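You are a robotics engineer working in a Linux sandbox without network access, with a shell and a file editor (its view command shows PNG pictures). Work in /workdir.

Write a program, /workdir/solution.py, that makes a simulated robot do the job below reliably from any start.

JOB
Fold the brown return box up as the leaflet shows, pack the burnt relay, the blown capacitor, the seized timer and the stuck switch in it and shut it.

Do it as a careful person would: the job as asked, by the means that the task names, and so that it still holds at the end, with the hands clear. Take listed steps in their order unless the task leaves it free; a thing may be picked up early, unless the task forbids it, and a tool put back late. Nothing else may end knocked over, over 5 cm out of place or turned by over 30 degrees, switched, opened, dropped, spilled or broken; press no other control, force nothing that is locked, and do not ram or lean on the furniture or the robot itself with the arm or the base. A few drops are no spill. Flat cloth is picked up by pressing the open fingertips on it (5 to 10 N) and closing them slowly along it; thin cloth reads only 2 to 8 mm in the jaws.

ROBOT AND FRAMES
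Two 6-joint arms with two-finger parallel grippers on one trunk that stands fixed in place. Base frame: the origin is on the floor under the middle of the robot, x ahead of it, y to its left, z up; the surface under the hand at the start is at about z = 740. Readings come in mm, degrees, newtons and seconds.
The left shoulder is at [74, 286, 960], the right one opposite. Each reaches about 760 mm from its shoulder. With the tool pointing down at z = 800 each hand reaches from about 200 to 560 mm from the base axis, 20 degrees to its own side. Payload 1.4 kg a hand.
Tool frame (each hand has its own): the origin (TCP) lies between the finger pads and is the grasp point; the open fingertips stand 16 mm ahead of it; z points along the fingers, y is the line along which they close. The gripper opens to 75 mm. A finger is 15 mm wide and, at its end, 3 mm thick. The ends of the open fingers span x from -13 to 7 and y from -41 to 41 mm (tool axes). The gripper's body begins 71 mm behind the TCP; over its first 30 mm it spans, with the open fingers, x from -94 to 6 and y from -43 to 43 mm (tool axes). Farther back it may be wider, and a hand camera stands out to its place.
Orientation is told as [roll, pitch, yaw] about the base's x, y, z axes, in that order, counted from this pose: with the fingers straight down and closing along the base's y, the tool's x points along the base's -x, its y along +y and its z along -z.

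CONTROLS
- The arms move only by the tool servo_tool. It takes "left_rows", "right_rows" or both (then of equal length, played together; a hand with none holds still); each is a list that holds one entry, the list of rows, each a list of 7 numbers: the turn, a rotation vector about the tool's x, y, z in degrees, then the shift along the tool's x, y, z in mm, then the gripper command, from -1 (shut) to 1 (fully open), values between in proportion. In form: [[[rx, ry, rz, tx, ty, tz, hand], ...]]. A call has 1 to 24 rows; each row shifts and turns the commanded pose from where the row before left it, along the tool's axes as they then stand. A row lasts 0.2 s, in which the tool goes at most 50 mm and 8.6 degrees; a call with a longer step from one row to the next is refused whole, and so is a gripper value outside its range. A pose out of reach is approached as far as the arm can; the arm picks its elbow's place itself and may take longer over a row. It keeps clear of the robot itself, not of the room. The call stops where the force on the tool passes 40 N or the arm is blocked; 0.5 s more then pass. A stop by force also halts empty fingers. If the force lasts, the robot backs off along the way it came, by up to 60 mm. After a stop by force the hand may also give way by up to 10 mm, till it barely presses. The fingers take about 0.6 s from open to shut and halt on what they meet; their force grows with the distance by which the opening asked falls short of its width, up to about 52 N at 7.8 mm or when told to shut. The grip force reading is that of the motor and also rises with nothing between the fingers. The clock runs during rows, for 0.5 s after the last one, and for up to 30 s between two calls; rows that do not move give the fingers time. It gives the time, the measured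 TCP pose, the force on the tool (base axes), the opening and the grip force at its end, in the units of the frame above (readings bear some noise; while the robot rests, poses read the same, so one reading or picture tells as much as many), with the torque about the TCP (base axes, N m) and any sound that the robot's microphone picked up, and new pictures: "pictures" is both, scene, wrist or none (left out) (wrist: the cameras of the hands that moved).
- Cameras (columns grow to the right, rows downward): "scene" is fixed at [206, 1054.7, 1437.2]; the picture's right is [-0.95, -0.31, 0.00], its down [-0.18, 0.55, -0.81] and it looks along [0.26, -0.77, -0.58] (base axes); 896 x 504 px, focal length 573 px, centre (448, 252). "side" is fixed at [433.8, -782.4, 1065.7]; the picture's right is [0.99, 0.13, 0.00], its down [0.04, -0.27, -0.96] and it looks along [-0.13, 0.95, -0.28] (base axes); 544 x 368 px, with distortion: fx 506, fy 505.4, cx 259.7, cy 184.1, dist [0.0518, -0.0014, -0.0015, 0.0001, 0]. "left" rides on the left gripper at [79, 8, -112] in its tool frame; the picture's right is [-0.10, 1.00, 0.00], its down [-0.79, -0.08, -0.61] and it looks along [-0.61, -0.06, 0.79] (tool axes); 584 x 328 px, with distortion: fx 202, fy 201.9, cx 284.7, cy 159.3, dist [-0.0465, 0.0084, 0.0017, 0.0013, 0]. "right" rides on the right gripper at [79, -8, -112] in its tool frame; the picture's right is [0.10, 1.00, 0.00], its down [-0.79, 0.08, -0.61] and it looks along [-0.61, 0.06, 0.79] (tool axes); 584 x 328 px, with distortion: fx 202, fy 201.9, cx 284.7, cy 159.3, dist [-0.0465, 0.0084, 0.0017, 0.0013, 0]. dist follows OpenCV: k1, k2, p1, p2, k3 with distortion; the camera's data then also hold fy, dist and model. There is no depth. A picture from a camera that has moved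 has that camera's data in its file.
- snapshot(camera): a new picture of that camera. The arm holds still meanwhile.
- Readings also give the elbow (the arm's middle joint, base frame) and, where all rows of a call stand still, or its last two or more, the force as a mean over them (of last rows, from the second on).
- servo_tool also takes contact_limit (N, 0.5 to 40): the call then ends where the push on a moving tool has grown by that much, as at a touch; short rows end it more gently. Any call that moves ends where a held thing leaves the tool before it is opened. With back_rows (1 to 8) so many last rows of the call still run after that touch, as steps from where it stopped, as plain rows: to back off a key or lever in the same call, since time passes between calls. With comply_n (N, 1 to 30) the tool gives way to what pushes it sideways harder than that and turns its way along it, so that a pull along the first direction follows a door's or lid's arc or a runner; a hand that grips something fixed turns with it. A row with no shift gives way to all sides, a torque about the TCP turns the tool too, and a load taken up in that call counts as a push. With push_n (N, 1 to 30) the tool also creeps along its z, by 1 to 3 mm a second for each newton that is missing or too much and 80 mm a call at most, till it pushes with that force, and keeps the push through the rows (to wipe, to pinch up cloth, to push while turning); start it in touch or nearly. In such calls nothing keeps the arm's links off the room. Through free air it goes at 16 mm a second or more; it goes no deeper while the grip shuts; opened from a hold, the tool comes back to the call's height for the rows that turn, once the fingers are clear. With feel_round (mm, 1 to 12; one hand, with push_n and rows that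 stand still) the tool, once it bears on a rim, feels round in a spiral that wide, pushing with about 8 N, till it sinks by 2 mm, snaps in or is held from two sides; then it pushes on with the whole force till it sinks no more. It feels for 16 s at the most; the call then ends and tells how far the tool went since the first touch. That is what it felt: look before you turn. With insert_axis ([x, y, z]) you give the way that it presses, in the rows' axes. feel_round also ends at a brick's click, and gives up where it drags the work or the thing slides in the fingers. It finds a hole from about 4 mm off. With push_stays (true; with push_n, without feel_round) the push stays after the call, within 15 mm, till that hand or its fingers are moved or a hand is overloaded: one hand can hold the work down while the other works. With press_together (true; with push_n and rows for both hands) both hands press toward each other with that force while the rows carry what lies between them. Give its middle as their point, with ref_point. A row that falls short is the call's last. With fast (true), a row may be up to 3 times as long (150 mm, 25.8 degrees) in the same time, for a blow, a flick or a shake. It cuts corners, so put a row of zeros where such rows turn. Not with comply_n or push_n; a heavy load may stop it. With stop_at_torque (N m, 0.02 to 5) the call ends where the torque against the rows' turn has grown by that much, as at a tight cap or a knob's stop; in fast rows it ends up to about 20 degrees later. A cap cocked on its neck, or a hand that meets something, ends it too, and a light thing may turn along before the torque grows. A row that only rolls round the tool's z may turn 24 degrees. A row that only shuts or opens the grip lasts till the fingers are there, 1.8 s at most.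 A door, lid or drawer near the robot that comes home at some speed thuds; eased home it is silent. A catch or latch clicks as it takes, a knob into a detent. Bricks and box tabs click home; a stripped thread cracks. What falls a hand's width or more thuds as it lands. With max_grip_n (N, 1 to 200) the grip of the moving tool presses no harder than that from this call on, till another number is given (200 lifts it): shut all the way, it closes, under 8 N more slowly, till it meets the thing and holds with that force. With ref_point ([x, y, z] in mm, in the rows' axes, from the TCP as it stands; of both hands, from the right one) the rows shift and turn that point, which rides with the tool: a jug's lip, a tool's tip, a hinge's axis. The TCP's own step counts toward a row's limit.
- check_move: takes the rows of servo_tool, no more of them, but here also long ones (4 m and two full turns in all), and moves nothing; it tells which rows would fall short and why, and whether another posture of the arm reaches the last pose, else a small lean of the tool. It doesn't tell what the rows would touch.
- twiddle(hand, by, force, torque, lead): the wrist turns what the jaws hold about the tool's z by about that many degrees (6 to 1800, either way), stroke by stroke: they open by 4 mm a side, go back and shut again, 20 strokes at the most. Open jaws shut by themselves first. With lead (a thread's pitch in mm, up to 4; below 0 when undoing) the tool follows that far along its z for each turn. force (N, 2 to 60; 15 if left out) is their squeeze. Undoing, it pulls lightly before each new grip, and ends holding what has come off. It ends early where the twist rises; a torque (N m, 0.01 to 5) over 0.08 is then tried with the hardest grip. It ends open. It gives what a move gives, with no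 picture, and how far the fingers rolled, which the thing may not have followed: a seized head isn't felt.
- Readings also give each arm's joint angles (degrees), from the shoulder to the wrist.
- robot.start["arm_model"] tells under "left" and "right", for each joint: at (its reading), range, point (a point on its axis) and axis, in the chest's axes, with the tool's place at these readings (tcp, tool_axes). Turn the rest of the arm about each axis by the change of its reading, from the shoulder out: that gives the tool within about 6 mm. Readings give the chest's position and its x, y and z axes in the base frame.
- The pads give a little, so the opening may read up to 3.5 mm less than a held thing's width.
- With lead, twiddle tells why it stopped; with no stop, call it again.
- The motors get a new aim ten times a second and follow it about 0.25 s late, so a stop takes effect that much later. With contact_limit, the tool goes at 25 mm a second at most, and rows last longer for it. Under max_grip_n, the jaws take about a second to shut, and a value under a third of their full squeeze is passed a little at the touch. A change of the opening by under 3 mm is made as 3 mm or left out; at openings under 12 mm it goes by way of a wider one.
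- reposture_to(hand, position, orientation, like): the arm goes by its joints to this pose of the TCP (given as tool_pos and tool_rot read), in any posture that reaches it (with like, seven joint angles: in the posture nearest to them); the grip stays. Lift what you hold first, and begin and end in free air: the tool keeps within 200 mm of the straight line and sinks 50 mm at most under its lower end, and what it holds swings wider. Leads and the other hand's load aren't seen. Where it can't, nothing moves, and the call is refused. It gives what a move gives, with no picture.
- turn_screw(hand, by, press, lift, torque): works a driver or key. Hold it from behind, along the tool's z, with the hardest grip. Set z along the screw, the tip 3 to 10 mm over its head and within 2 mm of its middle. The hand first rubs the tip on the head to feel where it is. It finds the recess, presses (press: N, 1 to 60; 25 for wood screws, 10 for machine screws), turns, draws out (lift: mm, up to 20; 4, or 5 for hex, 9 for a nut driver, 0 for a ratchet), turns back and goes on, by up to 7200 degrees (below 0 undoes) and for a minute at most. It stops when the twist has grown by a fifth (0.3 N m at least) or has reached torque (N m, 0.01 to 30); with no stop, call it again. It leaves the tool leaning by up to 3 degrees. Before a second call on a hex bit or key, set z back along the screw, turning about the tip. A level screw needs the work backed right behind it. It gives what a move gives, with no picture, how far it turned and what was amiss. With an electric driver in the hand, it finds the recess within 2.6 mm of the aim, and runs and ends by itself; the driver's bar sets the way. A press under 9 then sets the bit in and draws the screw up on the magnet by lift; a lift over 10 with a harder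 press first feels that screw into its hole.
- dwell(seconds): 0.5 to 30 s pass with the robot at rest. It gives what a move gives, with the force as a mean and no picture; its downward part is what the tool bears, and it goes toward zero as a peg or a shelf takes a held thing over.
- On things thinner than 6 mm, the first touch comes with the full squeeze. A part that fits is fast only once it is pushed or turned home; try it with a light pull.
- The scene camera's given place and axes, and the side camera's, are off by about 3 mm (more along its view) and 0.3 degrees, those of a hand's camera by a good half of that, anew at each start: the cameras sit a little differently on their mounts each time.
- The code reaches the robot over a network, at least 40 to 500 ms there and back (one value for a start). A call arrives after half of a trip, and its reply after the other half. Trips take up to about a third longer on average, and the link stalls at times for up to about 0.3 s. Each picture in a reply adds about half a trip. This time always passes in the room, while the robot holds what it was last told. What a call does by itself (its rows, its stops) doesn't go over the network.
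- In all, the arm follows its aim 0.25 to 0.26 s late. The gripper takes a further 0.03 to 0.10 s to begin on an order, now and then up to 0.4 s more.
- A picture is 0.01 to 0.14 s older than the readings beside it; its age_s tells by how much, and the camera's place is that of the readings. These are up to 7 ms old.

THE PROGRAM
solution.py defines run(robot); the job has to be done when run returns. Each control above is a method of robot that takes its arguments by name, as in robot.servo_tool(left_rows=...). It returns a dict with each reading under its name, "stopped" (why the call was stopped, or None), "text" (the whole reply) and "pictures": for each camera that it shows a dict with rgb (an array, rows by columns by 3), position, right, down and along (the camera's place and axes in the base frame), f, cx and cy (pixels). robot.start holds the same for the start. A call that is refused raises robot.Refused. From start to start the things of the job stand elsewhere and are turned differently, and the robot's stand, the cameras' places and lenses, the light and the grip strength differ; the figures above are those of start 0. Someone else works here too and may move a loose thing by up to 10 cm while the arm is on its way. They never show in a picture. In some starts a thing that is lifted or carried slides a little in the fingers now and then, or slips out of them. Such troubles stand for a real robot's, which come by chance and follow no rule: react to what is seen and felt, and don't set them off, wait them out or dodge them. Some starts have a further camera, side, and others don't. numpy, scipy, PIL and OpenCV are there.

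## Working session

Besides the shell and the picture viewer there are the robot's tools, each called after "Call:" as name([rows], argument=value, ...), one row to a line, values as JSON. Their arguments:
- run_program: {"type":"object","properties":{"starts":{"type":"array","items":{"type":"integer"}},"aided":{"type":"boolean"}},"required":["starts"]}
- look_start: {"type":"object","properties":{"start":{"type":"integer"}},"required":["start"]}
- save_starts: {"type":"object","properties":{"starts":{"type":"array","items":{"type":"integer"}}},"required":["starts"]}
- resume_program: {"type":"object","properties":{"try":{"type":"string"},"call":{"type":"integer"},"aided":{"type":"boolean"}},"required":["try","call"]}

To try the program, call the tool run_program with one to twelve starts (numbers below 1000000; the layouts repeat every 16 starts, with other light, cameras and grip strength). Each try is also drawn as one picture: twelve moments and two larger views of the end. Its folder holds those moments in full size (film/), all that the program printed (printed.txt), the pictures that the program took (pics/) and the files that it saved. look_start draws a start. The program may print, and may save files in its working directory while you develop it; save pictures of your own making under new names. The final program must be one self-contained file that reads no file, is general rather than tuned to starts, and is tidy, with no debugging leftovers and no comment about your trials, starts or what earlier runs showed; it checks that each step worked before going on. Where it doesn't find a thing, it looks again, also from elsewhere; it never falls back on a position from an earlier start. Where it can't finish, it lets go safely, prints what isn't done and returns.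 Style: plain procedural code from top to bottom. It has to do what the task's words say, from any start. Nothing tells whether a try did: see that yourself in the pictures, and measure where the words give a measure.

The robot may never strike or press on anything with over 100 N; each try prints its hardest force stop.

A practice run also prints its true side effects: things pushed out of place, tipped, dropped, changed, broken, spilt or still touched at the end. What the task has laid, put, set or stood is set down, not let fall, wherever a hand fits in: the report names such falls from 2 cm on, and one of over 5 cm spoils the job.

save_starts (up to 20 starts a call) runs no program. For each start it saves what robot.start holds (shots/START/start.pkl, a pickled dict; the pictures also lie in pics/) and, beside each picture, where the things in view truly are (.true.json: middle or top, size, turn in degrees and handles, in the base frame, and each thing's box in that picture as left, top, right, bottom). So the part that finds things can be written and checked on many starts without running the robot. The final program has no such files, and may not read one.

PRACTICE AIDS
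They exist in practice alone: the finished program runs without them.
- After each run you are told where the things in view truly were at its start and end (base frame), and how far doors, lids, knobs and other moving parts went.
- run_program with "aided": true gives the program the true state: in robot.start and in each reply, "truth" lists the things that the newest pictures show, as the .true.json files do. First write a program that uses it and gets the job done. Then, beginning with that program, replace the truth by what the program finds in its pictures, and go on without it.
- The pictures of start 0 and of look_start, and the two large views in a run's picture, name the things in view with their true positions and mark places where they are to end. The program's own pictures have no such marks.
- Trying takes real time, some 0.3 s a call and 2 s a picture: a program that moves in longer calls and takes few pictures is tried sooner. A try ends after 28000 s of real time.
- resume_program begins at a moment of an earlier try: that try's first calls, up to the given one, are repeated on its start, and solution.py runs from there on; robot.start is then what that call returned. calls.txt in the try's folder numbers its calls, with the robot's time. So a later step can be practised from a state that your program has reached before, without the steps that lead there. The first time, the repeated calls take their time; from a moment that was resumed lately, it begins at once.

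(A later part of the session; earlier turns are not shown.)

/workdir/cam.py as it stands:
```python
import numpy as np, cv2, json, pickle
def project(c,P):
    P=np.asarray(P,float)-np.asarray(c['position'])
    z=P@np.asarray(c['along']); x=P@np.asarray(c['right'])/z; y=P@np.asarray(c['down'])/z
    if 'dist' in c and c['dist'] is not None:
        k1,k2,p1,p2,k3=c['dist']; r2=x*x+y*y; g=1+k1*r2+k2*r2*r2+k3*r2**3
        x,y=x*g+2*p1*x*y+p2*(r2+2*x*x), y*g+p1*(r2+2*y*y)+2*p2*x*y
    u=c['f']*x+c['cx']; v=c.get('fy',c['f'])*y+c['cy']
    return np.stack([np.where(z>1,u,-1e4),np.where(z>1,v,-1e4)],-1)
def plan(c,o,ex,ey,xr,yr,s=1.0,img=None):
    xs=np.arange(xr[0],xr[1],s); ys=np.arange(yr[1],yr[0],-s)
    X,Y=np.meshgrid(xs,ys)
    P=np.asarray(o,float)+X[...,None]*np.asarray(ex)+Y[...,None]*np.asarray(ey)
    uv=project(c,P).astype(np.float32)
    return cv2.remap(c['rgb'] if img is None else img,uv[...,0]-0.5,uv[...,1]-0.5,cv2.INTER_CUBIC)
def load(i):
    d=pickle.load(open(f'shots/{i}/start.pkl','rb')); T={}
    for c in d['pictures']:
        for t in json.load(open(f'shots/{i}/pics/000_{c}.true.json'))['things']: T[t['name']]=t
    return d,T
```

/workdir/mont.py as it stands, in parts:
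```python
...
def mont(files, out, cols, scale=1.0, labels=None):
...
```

View /workdir/v/a.png

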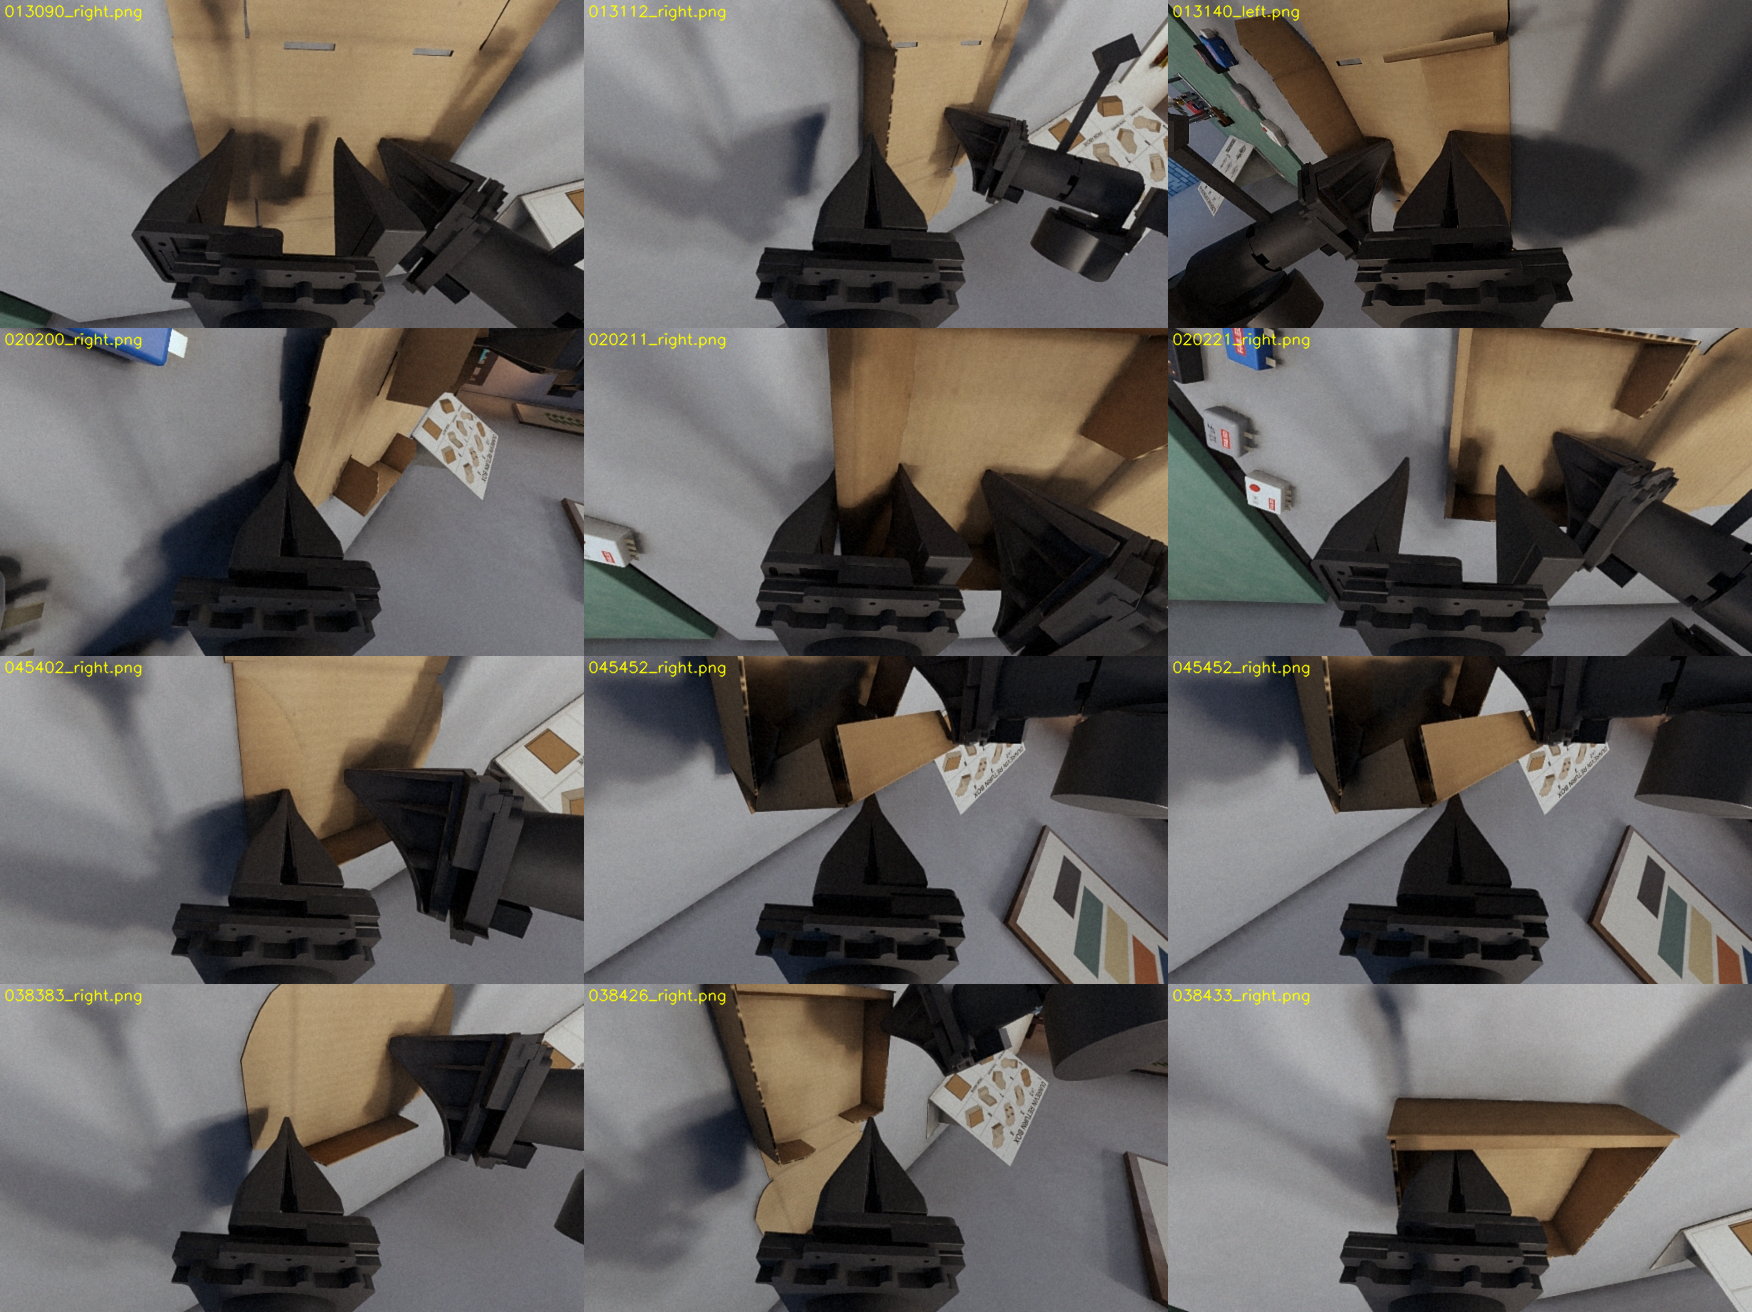

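```bash
cd /workdir; cat shots/8/pics/000_scene.true.json | python3 -c "
import json,sys
d=json.load(sys.stdin)
for t in d['things']: print(t)
" | cut -c1-330; python3 - <<'E'
import pickle
d=pickle.load(open('/workdir/shots/8/start.pkl','rb'))
print(d.keys()); print({k:(v if k!='rgb' else v.shape) for k,v in d['pictures']['left'].items()})
E
cat runs/045_start8/printed.txt | cut -c1-220 | tail -60
```

```text
{'name': 'brown return box', 'centre': [312.0, 97.0, 741.0], 'size': [183.0, 163.0, 3.0], 'yaw': -94.0, 'tilt': 0, 'foot_top_z': [740.0, 743.0], 'box': [450, 230, 580, 314]}
{'name': 'burnt relay', 'centre': [457.0, -112.0, 750.0], 'size': [40.0, 32.0, 21.0], 'yaw': 40.0, 'tilt': 0, 'foot_top_z': [740.0, 761.0], 'box': [487, 184, 508, 201]}
{'name': 'brown return box inside', 'top': [314.0, 97.0, 743.0], 'size': [156.0, 126.0], 'yaw': -94.0}
{'name': 'blown capacitor', 'centre': [372.0, -146.0, 750.0], 'size': [50.0, 34.0, 21.0], 'yaw': 150.0, 'tilt': 0, 'foot_top_z': [740.0, 761.0], 'box': [528, 186, 554, 206]}
{'name': 'seized timer', 'centre': [378.0, -219.0, 751.0], 'size': [54.0, 44.0, 22.0], 'yaw': -89.0, 'tilt': 0, 'foot_top_z': [740.0, 761.0], 'box': [537, 170, 568, 192]}
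{'name': 'stuck switch', 'centre': [259.0, -134.0, 750.0], 'size': [52.0, 26.0, 20.0], 'yaw': 139.0, 'tilt': 0, 'foot_top_z': [740.0, 760.0], 'box': [576, 202, 600, 222]}
{'name': 'brown return box left side', 'centre': [321.0, 213.0, 741.0], 'moves': 'turns', 'axis': [1.0, -0.08, 0.0], 'pivot': [319.0, 189.0, 741.0], 'now': 0.0, 'shut_open': [90.0, 0.0], 'box': [435, 278, 530, 330]}
{'name': 'brown return box back wall', 'centre': [418.0, 89.0, 741.0], 'moves': 'turns', 'axis': [-0.08, -1.0, 0.0], 'pivot': [393.0, 91.0, 741.0], 'now': -0.0, 'shut_open': [90.0, 0.0], 'box': [427, 222, 503, 278]}
{'name': 'brown return box front wall', 'centre': [206.0, 106.0, 741.0], 'moves': 'turns', 'axis': [0.08, 1.0, 0.0], 'pivot': [231.0, 104.0, 741.0], 'now': -0.0, 'shut_open': [90.0, 0.0], 'box': [531, 259, 589, 321]}
{'name': 'brown return box right side', 'centre': [303.0, -18.0, 741.0], 'moves': 'turns', 'axis': [-1.0, 0.08, 0.0], 'pivot': [305.0, 6.0, 741.0], 'now': 0.0, 'shut_open': [90.0, 0.0], 'box': [505, 220, 589, 258]}
{'name': 'brown return box wall top', 'centre': [178.0, 108.0, 741.0], 'moves': 'turns', 'axis': [0.08, 1.0, 0.0], 'pivot': [182.0, 107.0, 741.0], 'now': -0.0, 'shut_open': [90.0, 0.0]}
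{'name': 'brown return box left back ear', 'centre': [426.0, 205.0, 741.0], 'handles': [[446.0, 194.0, 741.0]], 'moves': 'turns', 'axis': [-0.08, -1.0, 0.0], 'pivot': [399.0, 208.0, 741.0], 'now': 0.0, 'shut_open': [90.0, 0.0], 'box': [413, 268, 450, 293]}
{'name': 'brown return box left front ear', 'centre': [214.0, 221.0, 741.0], 'handles': [[190.0, 213.0, 741.0]], 'moves': 'turns', 'axis': [0.08, 1.0, 0.0], 'pivot': [243.0, 220.0, 741.0], 'now': -0.0, 'shut_open': [90.0, 0.0], 'box': [516, 313, 548, 338]}
{'name': 'brown return box inner wall', 'centre': [151.0, 110.0, 741.0], 'handles': [[135.0, 111.0, 741.0]], 'moves': 'turns', 'axis': [0.08, 1.0, 0.0], 'pivot': [175.0, 108.0, 741.0], 'now': -0.0, 'shut_open': [90.0, 0.0]}
{'name': 'brown return box right back ear', 'centre': [409.0, -26.0, 741.0], 'handles': [[430.0, -24.0, 741.0]], 'moves': 'turns', 'axis': [-0.08, -1.0, 0.0], 'pivot': [381.0, -25.0, 741.0], 'now': 0.0, 'shut_open': [90.0, 0.0], 'box': [481, 214, 516, 231]}
{'name': 'brown return box right front ear', 'centre': [196.0, -10.0, 741.0], 'handles': [[174.0, -4.0, 741.0]], 'moves': 'turns', 'axis': [0.08, 1.0, 0.0], 'pivot': [225.0, -13.0, 741.0], 'now': -0.0, 'shut_open': [90.0, 0.0], 'box': [579, 246, 594, 261]}
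dict_keys(['stopped', 'text', 'time_s', 'left_tool_pos', 'left_tool_rot', 'left_force', 'left_ft_torque', 'left_opening', 'left_finger_force', 'left_joint angles', 'left_elbow', 'right_tool_pos', 'right_tool_rot', 'right_force', 'right_ft_torque', 'right_opening', 'right_finger_force', 'right_joint angles', 'right_elbow', 'chest position', 'chest axes', 'pictures', 'arm_model'])
{'position': array([ 236.6,  121.3, 1065.2]), 'right': array([ 0.1014,  0.9948, -0.0052]), 'down': array([ 0.7889, -0.0773,  0.6097]), 'along': array([ 0.6061, -0.0659, -0.7926]), 'f': 202.0, 'cx': 284.7, 'cy': 159.3, 'fy': 201.9, 'dist': array([-0.0465,  0.0084,  0.0017,  0.0013,  0.    ]), 'model': 'radial', 'age_s': 0.048, 'rgb': (328, 584, 3)}
   a=80 d=35.3 T=4.8 N=-1.1 =92 LID=4 RW=79 FL=100
   a=106 d=37.3 T=5.6 N=-0.1 92 LID=4 RW=104 FL=100
   a=126 d=37.0 T=4.2 N=0.3 92 LID=4 RW=124 FL=100
   a=137 d=37.0 T=2.8 N=1.1 92 LID=4 RW=137 FL=100
   a=142 d=36.2 T=4.2 N=0.4 92 LID=4 RW=140 FL=100
   a=151 d=35.1 T=3.9 N=1.8 92 LID=4 RW=150 FL=100
   a=151 d=34.9 T=3.4 N=1.3 92 LID=4 RW=150 FL=100
   a=151 d=34.8 T=3.7 N=1.4 92 LID=4 RW=150 FL=100
   a=151 d=34.6 T=3.9 N=1.3 92 LID=4 RW=151 FL=100
   a=151 d=34.7 T=3.1 N=1.4 92 LID=4 RW=151 FL=100
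   a=150 d=34.0 T=2.0 N=2.8 92 LID=4 RW=152 FL=100
   a=152 d=34.7 T=2.0 N=1.2 92 LID=4 RW=153 FL=100
   a=152 d=34.9 T=3.6 N=1.9 92 LID=4 RW=153 FL=100
   a=155 d=34.8 T=2.8 N=0.4 92 LID=4 RW=155 FL=100
   a=154 d=34.4 T=2.3 N=1.1 92 LID=4 RW=155 FL=100
   a=153 d=35.3 T=2.8 N=0.8 92 LID=4 RW=154 FL=100
28 143/709 peak r [ 58.7 211.    5.4] e [-25.   19.5  46.5] F [-0.8  1.3  8.9] o0 RBe=74 LBe=87 RS=89 LS=90 IW=92 LID=4 RW=172 FL=100 box [ 0.  0. 10.] 0.0 4
31 175/715 done r [104.2 210.  112. ] e [-1.1  0.   0.3] F [-0.2  0.6 -0.1] o0 RBe=74 LBe=87 RS=89 LS=90 WT=87 LID=6 RW=97 FL=100 box [0. 0. 1.] 0.0 0
   pitched left -8
   pitched right -8
34 192/719 under l [-119.4  214.9    6.8] e [-3.7  6.9 13.9] F [-0.5 -0.1  0.8] o0 RBe=74 LBe=87 RS=89 LS=90 IW=92 LID=6 RW=97 FL=100 box [ 1.1 -0.9  1. ] -1.0 0
38 219/724 held r [  6.6 203.8   2. ] e [-38.6  37.   63. ] F [ 0.9 -2.8 11.9] o0 RBe=74 LBe=87 RS=89 LS=90 IW=92 LID=4 LW=13 RW=97 FL=100 box [ 1.1 -0.9 12. ] -1.0 5
   a=22 d=38.4 T=4.2 N=0.9 D=4 LW=24 RW=97 FL=100
   a=35 d=38.0 T=6.1 N=0.6 D=4 LW=35 RW=97 FL=100
   a=75 d=38.6 T=3.4 N=-1.8 D=4 LW=76 RW=97 FL=100
   a=82 d=33.4 T=5.0 N=1.0 D=4 LW=84 RW=97 FL=100
   a=97 d=34.3 T=3.5 N=-0.0 D=4 LW=97 RW=97 FL=100
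   a=99 d=32.7 T=4.0 N=1.1 =4 LW=100 RW=97 FL=100
   a=107 d=31.3 T=4.8 N=0.5 =4 LW=108 RW=97 FL=100
   a=110 d=25.9 T=4.1 N=1.6 =4 LW=112 RW=97 FL=100
   a=110 d=25.8 T=6.3 N=1.2 =4 LW=112 RW=97 FL=100
   a=120 d=26.1 T=5.9 N=1.3 =4 LW=122 RW=97 FL=100
   a=126 d=24.8 T=6.2 N=1.4 =4 LW=130 RW=97 FL=100
   a=139 d=25.2 T=4.0 N=1.8 =4 LW=146 RW=97 FL=100
   a=141 d=24.4 T=6.0 N=0.2 =4 LW=147 RW=97 FL=100
   a=146 d=24.2 T=5.9 N=0.6 =4 LW=153 RW=97 FL=100
   a=149 d=24.1 T=5.6 N=1.2 =4 LW=157 RW=97 FL=100
   a=150 d=24.2 T=4.7 N=1.4 =4 LW=158 RW=97 FL=100
   a=150 d=24.3 T=5.2 N=1.1 =4 LW=158 RW=97 FL=100
   a=155 d=24.0 T=5.4 N=0.0 =4 LW=165 RW=97 FL=100
57 323/741 peak l [-65.2 211.1   7.3] e [21.1 28.4 53. ] F [-0.2  3.3  8.4] o0 RBe=74 LBe=87 RS=89 LS=90 IW=92 LID=4 LW=172 RW=97 FL=100 box [ 0.  0. 12.] 0.0 5
60 354/747 done r [  0.9 205.7  92.7] e [ 0.6 -0.3 -0.3] F [ 0.8 -0.7  0. ] o0 RBe=74 LBe=87 RS=89 LS=90 WT=87 LID=6 LW=97 RW=97 FL=100 box [ 0.1 -1.   1. ] 0.0 0
grip 2.3 24.2
[394. -22. 740.] -4.0
   pitched right 24
grip 2.3
75 491/775 under r [ 67.7 224.8   4.9] e [ 9.   6.7 10.1] F [ 2.2 -4.3  1.1] o0 RBe=74 LBe=86 LS=92 FW=89 WT=87 IW=92 LID=8 RW=97 FL=100 box [-8.4 -9.6 32. ] -2.0 4
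77 541/780 90 r [ 59.4 103.3 171.9] e [4.4 7.8 1.4] F [0.4 3.4 0.5] o0 RBe=76 LBe=86 LS=92 FW=89 WT=87 IW=92 LID=84 LW=96 RW=97 FL=100 box [ 4.3 10.3 16. ] -3.0 10
78 565/783 135 r [ 49.7  14.7 150.5] e [-0.3 13.8 10.9] F [0.7 2.3 0.4] o0 RBe=148 LBe=154 LS=92 FW=89 WT=87 IW=92 LID=98 LW=110 RW=112 FL=100 box [ 6.6  5.5 15. ] -5.0 10
79 587/786 left off r [ 50.1  11.2 148.7] e [ 0.1 10.3  9.1] F [0.9 1.5 0. ] o0 LBe=88 LS=92 FW=89 WT=87 IW=92 BW=16 LID=60 LW=97 RW=97 FL=100 box [ -41.3 -126.2    1. ] -43.0 0
80 598/788 150 r [ 33.1 -34.7 112.9] e [-1.8  1.4  7.3] F [ 2.  -2.7  0.2] o0 RBe=79 LBe=88 LS=92 WT=87 IW=92 BW=15 LID=58 LW=97 RW=97 FL=100 box [ -78.7 -164.9    1. ] -42.0 0
81 606/789 160 r [ 19.1 -33.8  97.4] e [-2.6  2.8  9.5] F [0.5 0.1 1.6] o0 RBe=79 LBe=88 LS=92 WT=87 IW=92 BW=13 LID=57 LW=97 RW=97 FL=100 box [ -92.9 -176.9    1. ] -41.0 0
82 614/790 170 r [  5.2 -41.2  74. ] e [-2.4  2.9  9.3] F [0.4 1.6 0.7] o0 RBe=78 LBe=88 LS=92 WT=87 IW=92 BW=11 LID=54 LW=97 RW=97 FL=100 box [-110.7 -194.2    1. ] -40.0 0
83 621/791 180 r [ -0.8 -43.   52.8] e [-3.2  3.5  9.6] F [ 1.4 -0.9  0.6] o0 RBe=78 LBe=88 LS=92 WT=87 IW=92 BW=9 LID=45 LW=97 RW=97 FL=100 box [-130.1 -218.6    1. ] -39.0 0
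84 629/792 press r [ 17.6 -59.5  35.2] e [-2.4  2.5  5.3] F [ 1.7 -0.9 -0.2] o0 RBe=78 LBe=88 LS=92 WT=87 IW=92 BW=7 LID=40 LW=97 RW=97 FL=100 box [-147.  -233.8    3. ] -45.0 1
85 639/794 press r [ 41.8 -68.9  13.6] e [-5.   5.3  8.9] F [-0.6  0.4  0.5] o0 RBe=78 LBe=88 LS=92 WT=87 IW=92 BW=4 LID=33 LW=97 RW=97 FL=100 box [-157.3 -244.6    3. ] -48.0 1
86 649/796 off r [  1.1 -53.7  54.1] e [ 1.1 -0.2  1.6] F [ 0.5  0.  -1.1] o0 RBe=78 LBe=88 LS=92 WT=87 IW=92 BW=7 LID=33 LW=97 RW=97 FL=100 box [-158.3 -244.6    1. ] -48.0 0
87 653/797 off r [  0.7 -52.2  64.6] e [0.7 1.3 2.1] F [ 0.2  0.3 -1.2] o0 RBe=78 LBe=88 LS=92 WT=87 IW=92 BW=7 LID=33 LW=97 RW=97 FL=100 box [-158.3 -244.6    1. ] -48.0 0
88 658/798 off r [  0.7 -52.4  82.9] e [0.7 1.1 2.4] F [ 0.2 -0.3 -1.6] o0 RBe=78 LBe=88 LS=92 WT=87 IW=92 BW=7 LID=33 LW=97 RW=97 FL=100 box [-158.3 -244.6    1. ] -48.0 0
89 666/800 off r [  0.5 -52.6 132.5] e [0.5 0.9 2. ] F [-0.8  0.5  0.3] o0 RBe=78 LBe=88 LS=92 WT=87 IW=92 BW=8 LID=34 LW=97 RW=97 FL=100 box [-158.3 -244.6    1. ] -48.0 0
```

```bash
cd /workdir; python3 - <<'E'
import numpy as np, cv2
from cam import *; from mont import mont
ims=[]
for i in range(16):
    d,T=load(i); p=d['pictures']['left']
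    rgb=cv2.GaussianBlur(p['rgb'].astype(np.float32),(0,0),0.8)
    w=(rgb[...,0]-rgb[...,2])/(rgb[...,0]+rgb[...,2]+12)
    a=cv2.cvtColor(p['rgb'],cv2.COLOR_RGB2BGR); b=cv2.applyColorMap(np.clip((w+0.2)/0.7*255,0,255).astype(np.uint8),cv2.COLORMAP_JET)
    ims+=[a,b]
mont(ims,'v/a.png',6,0.55,[str(k//2) for k in range(32)])
E
```

```text
(no output)
```

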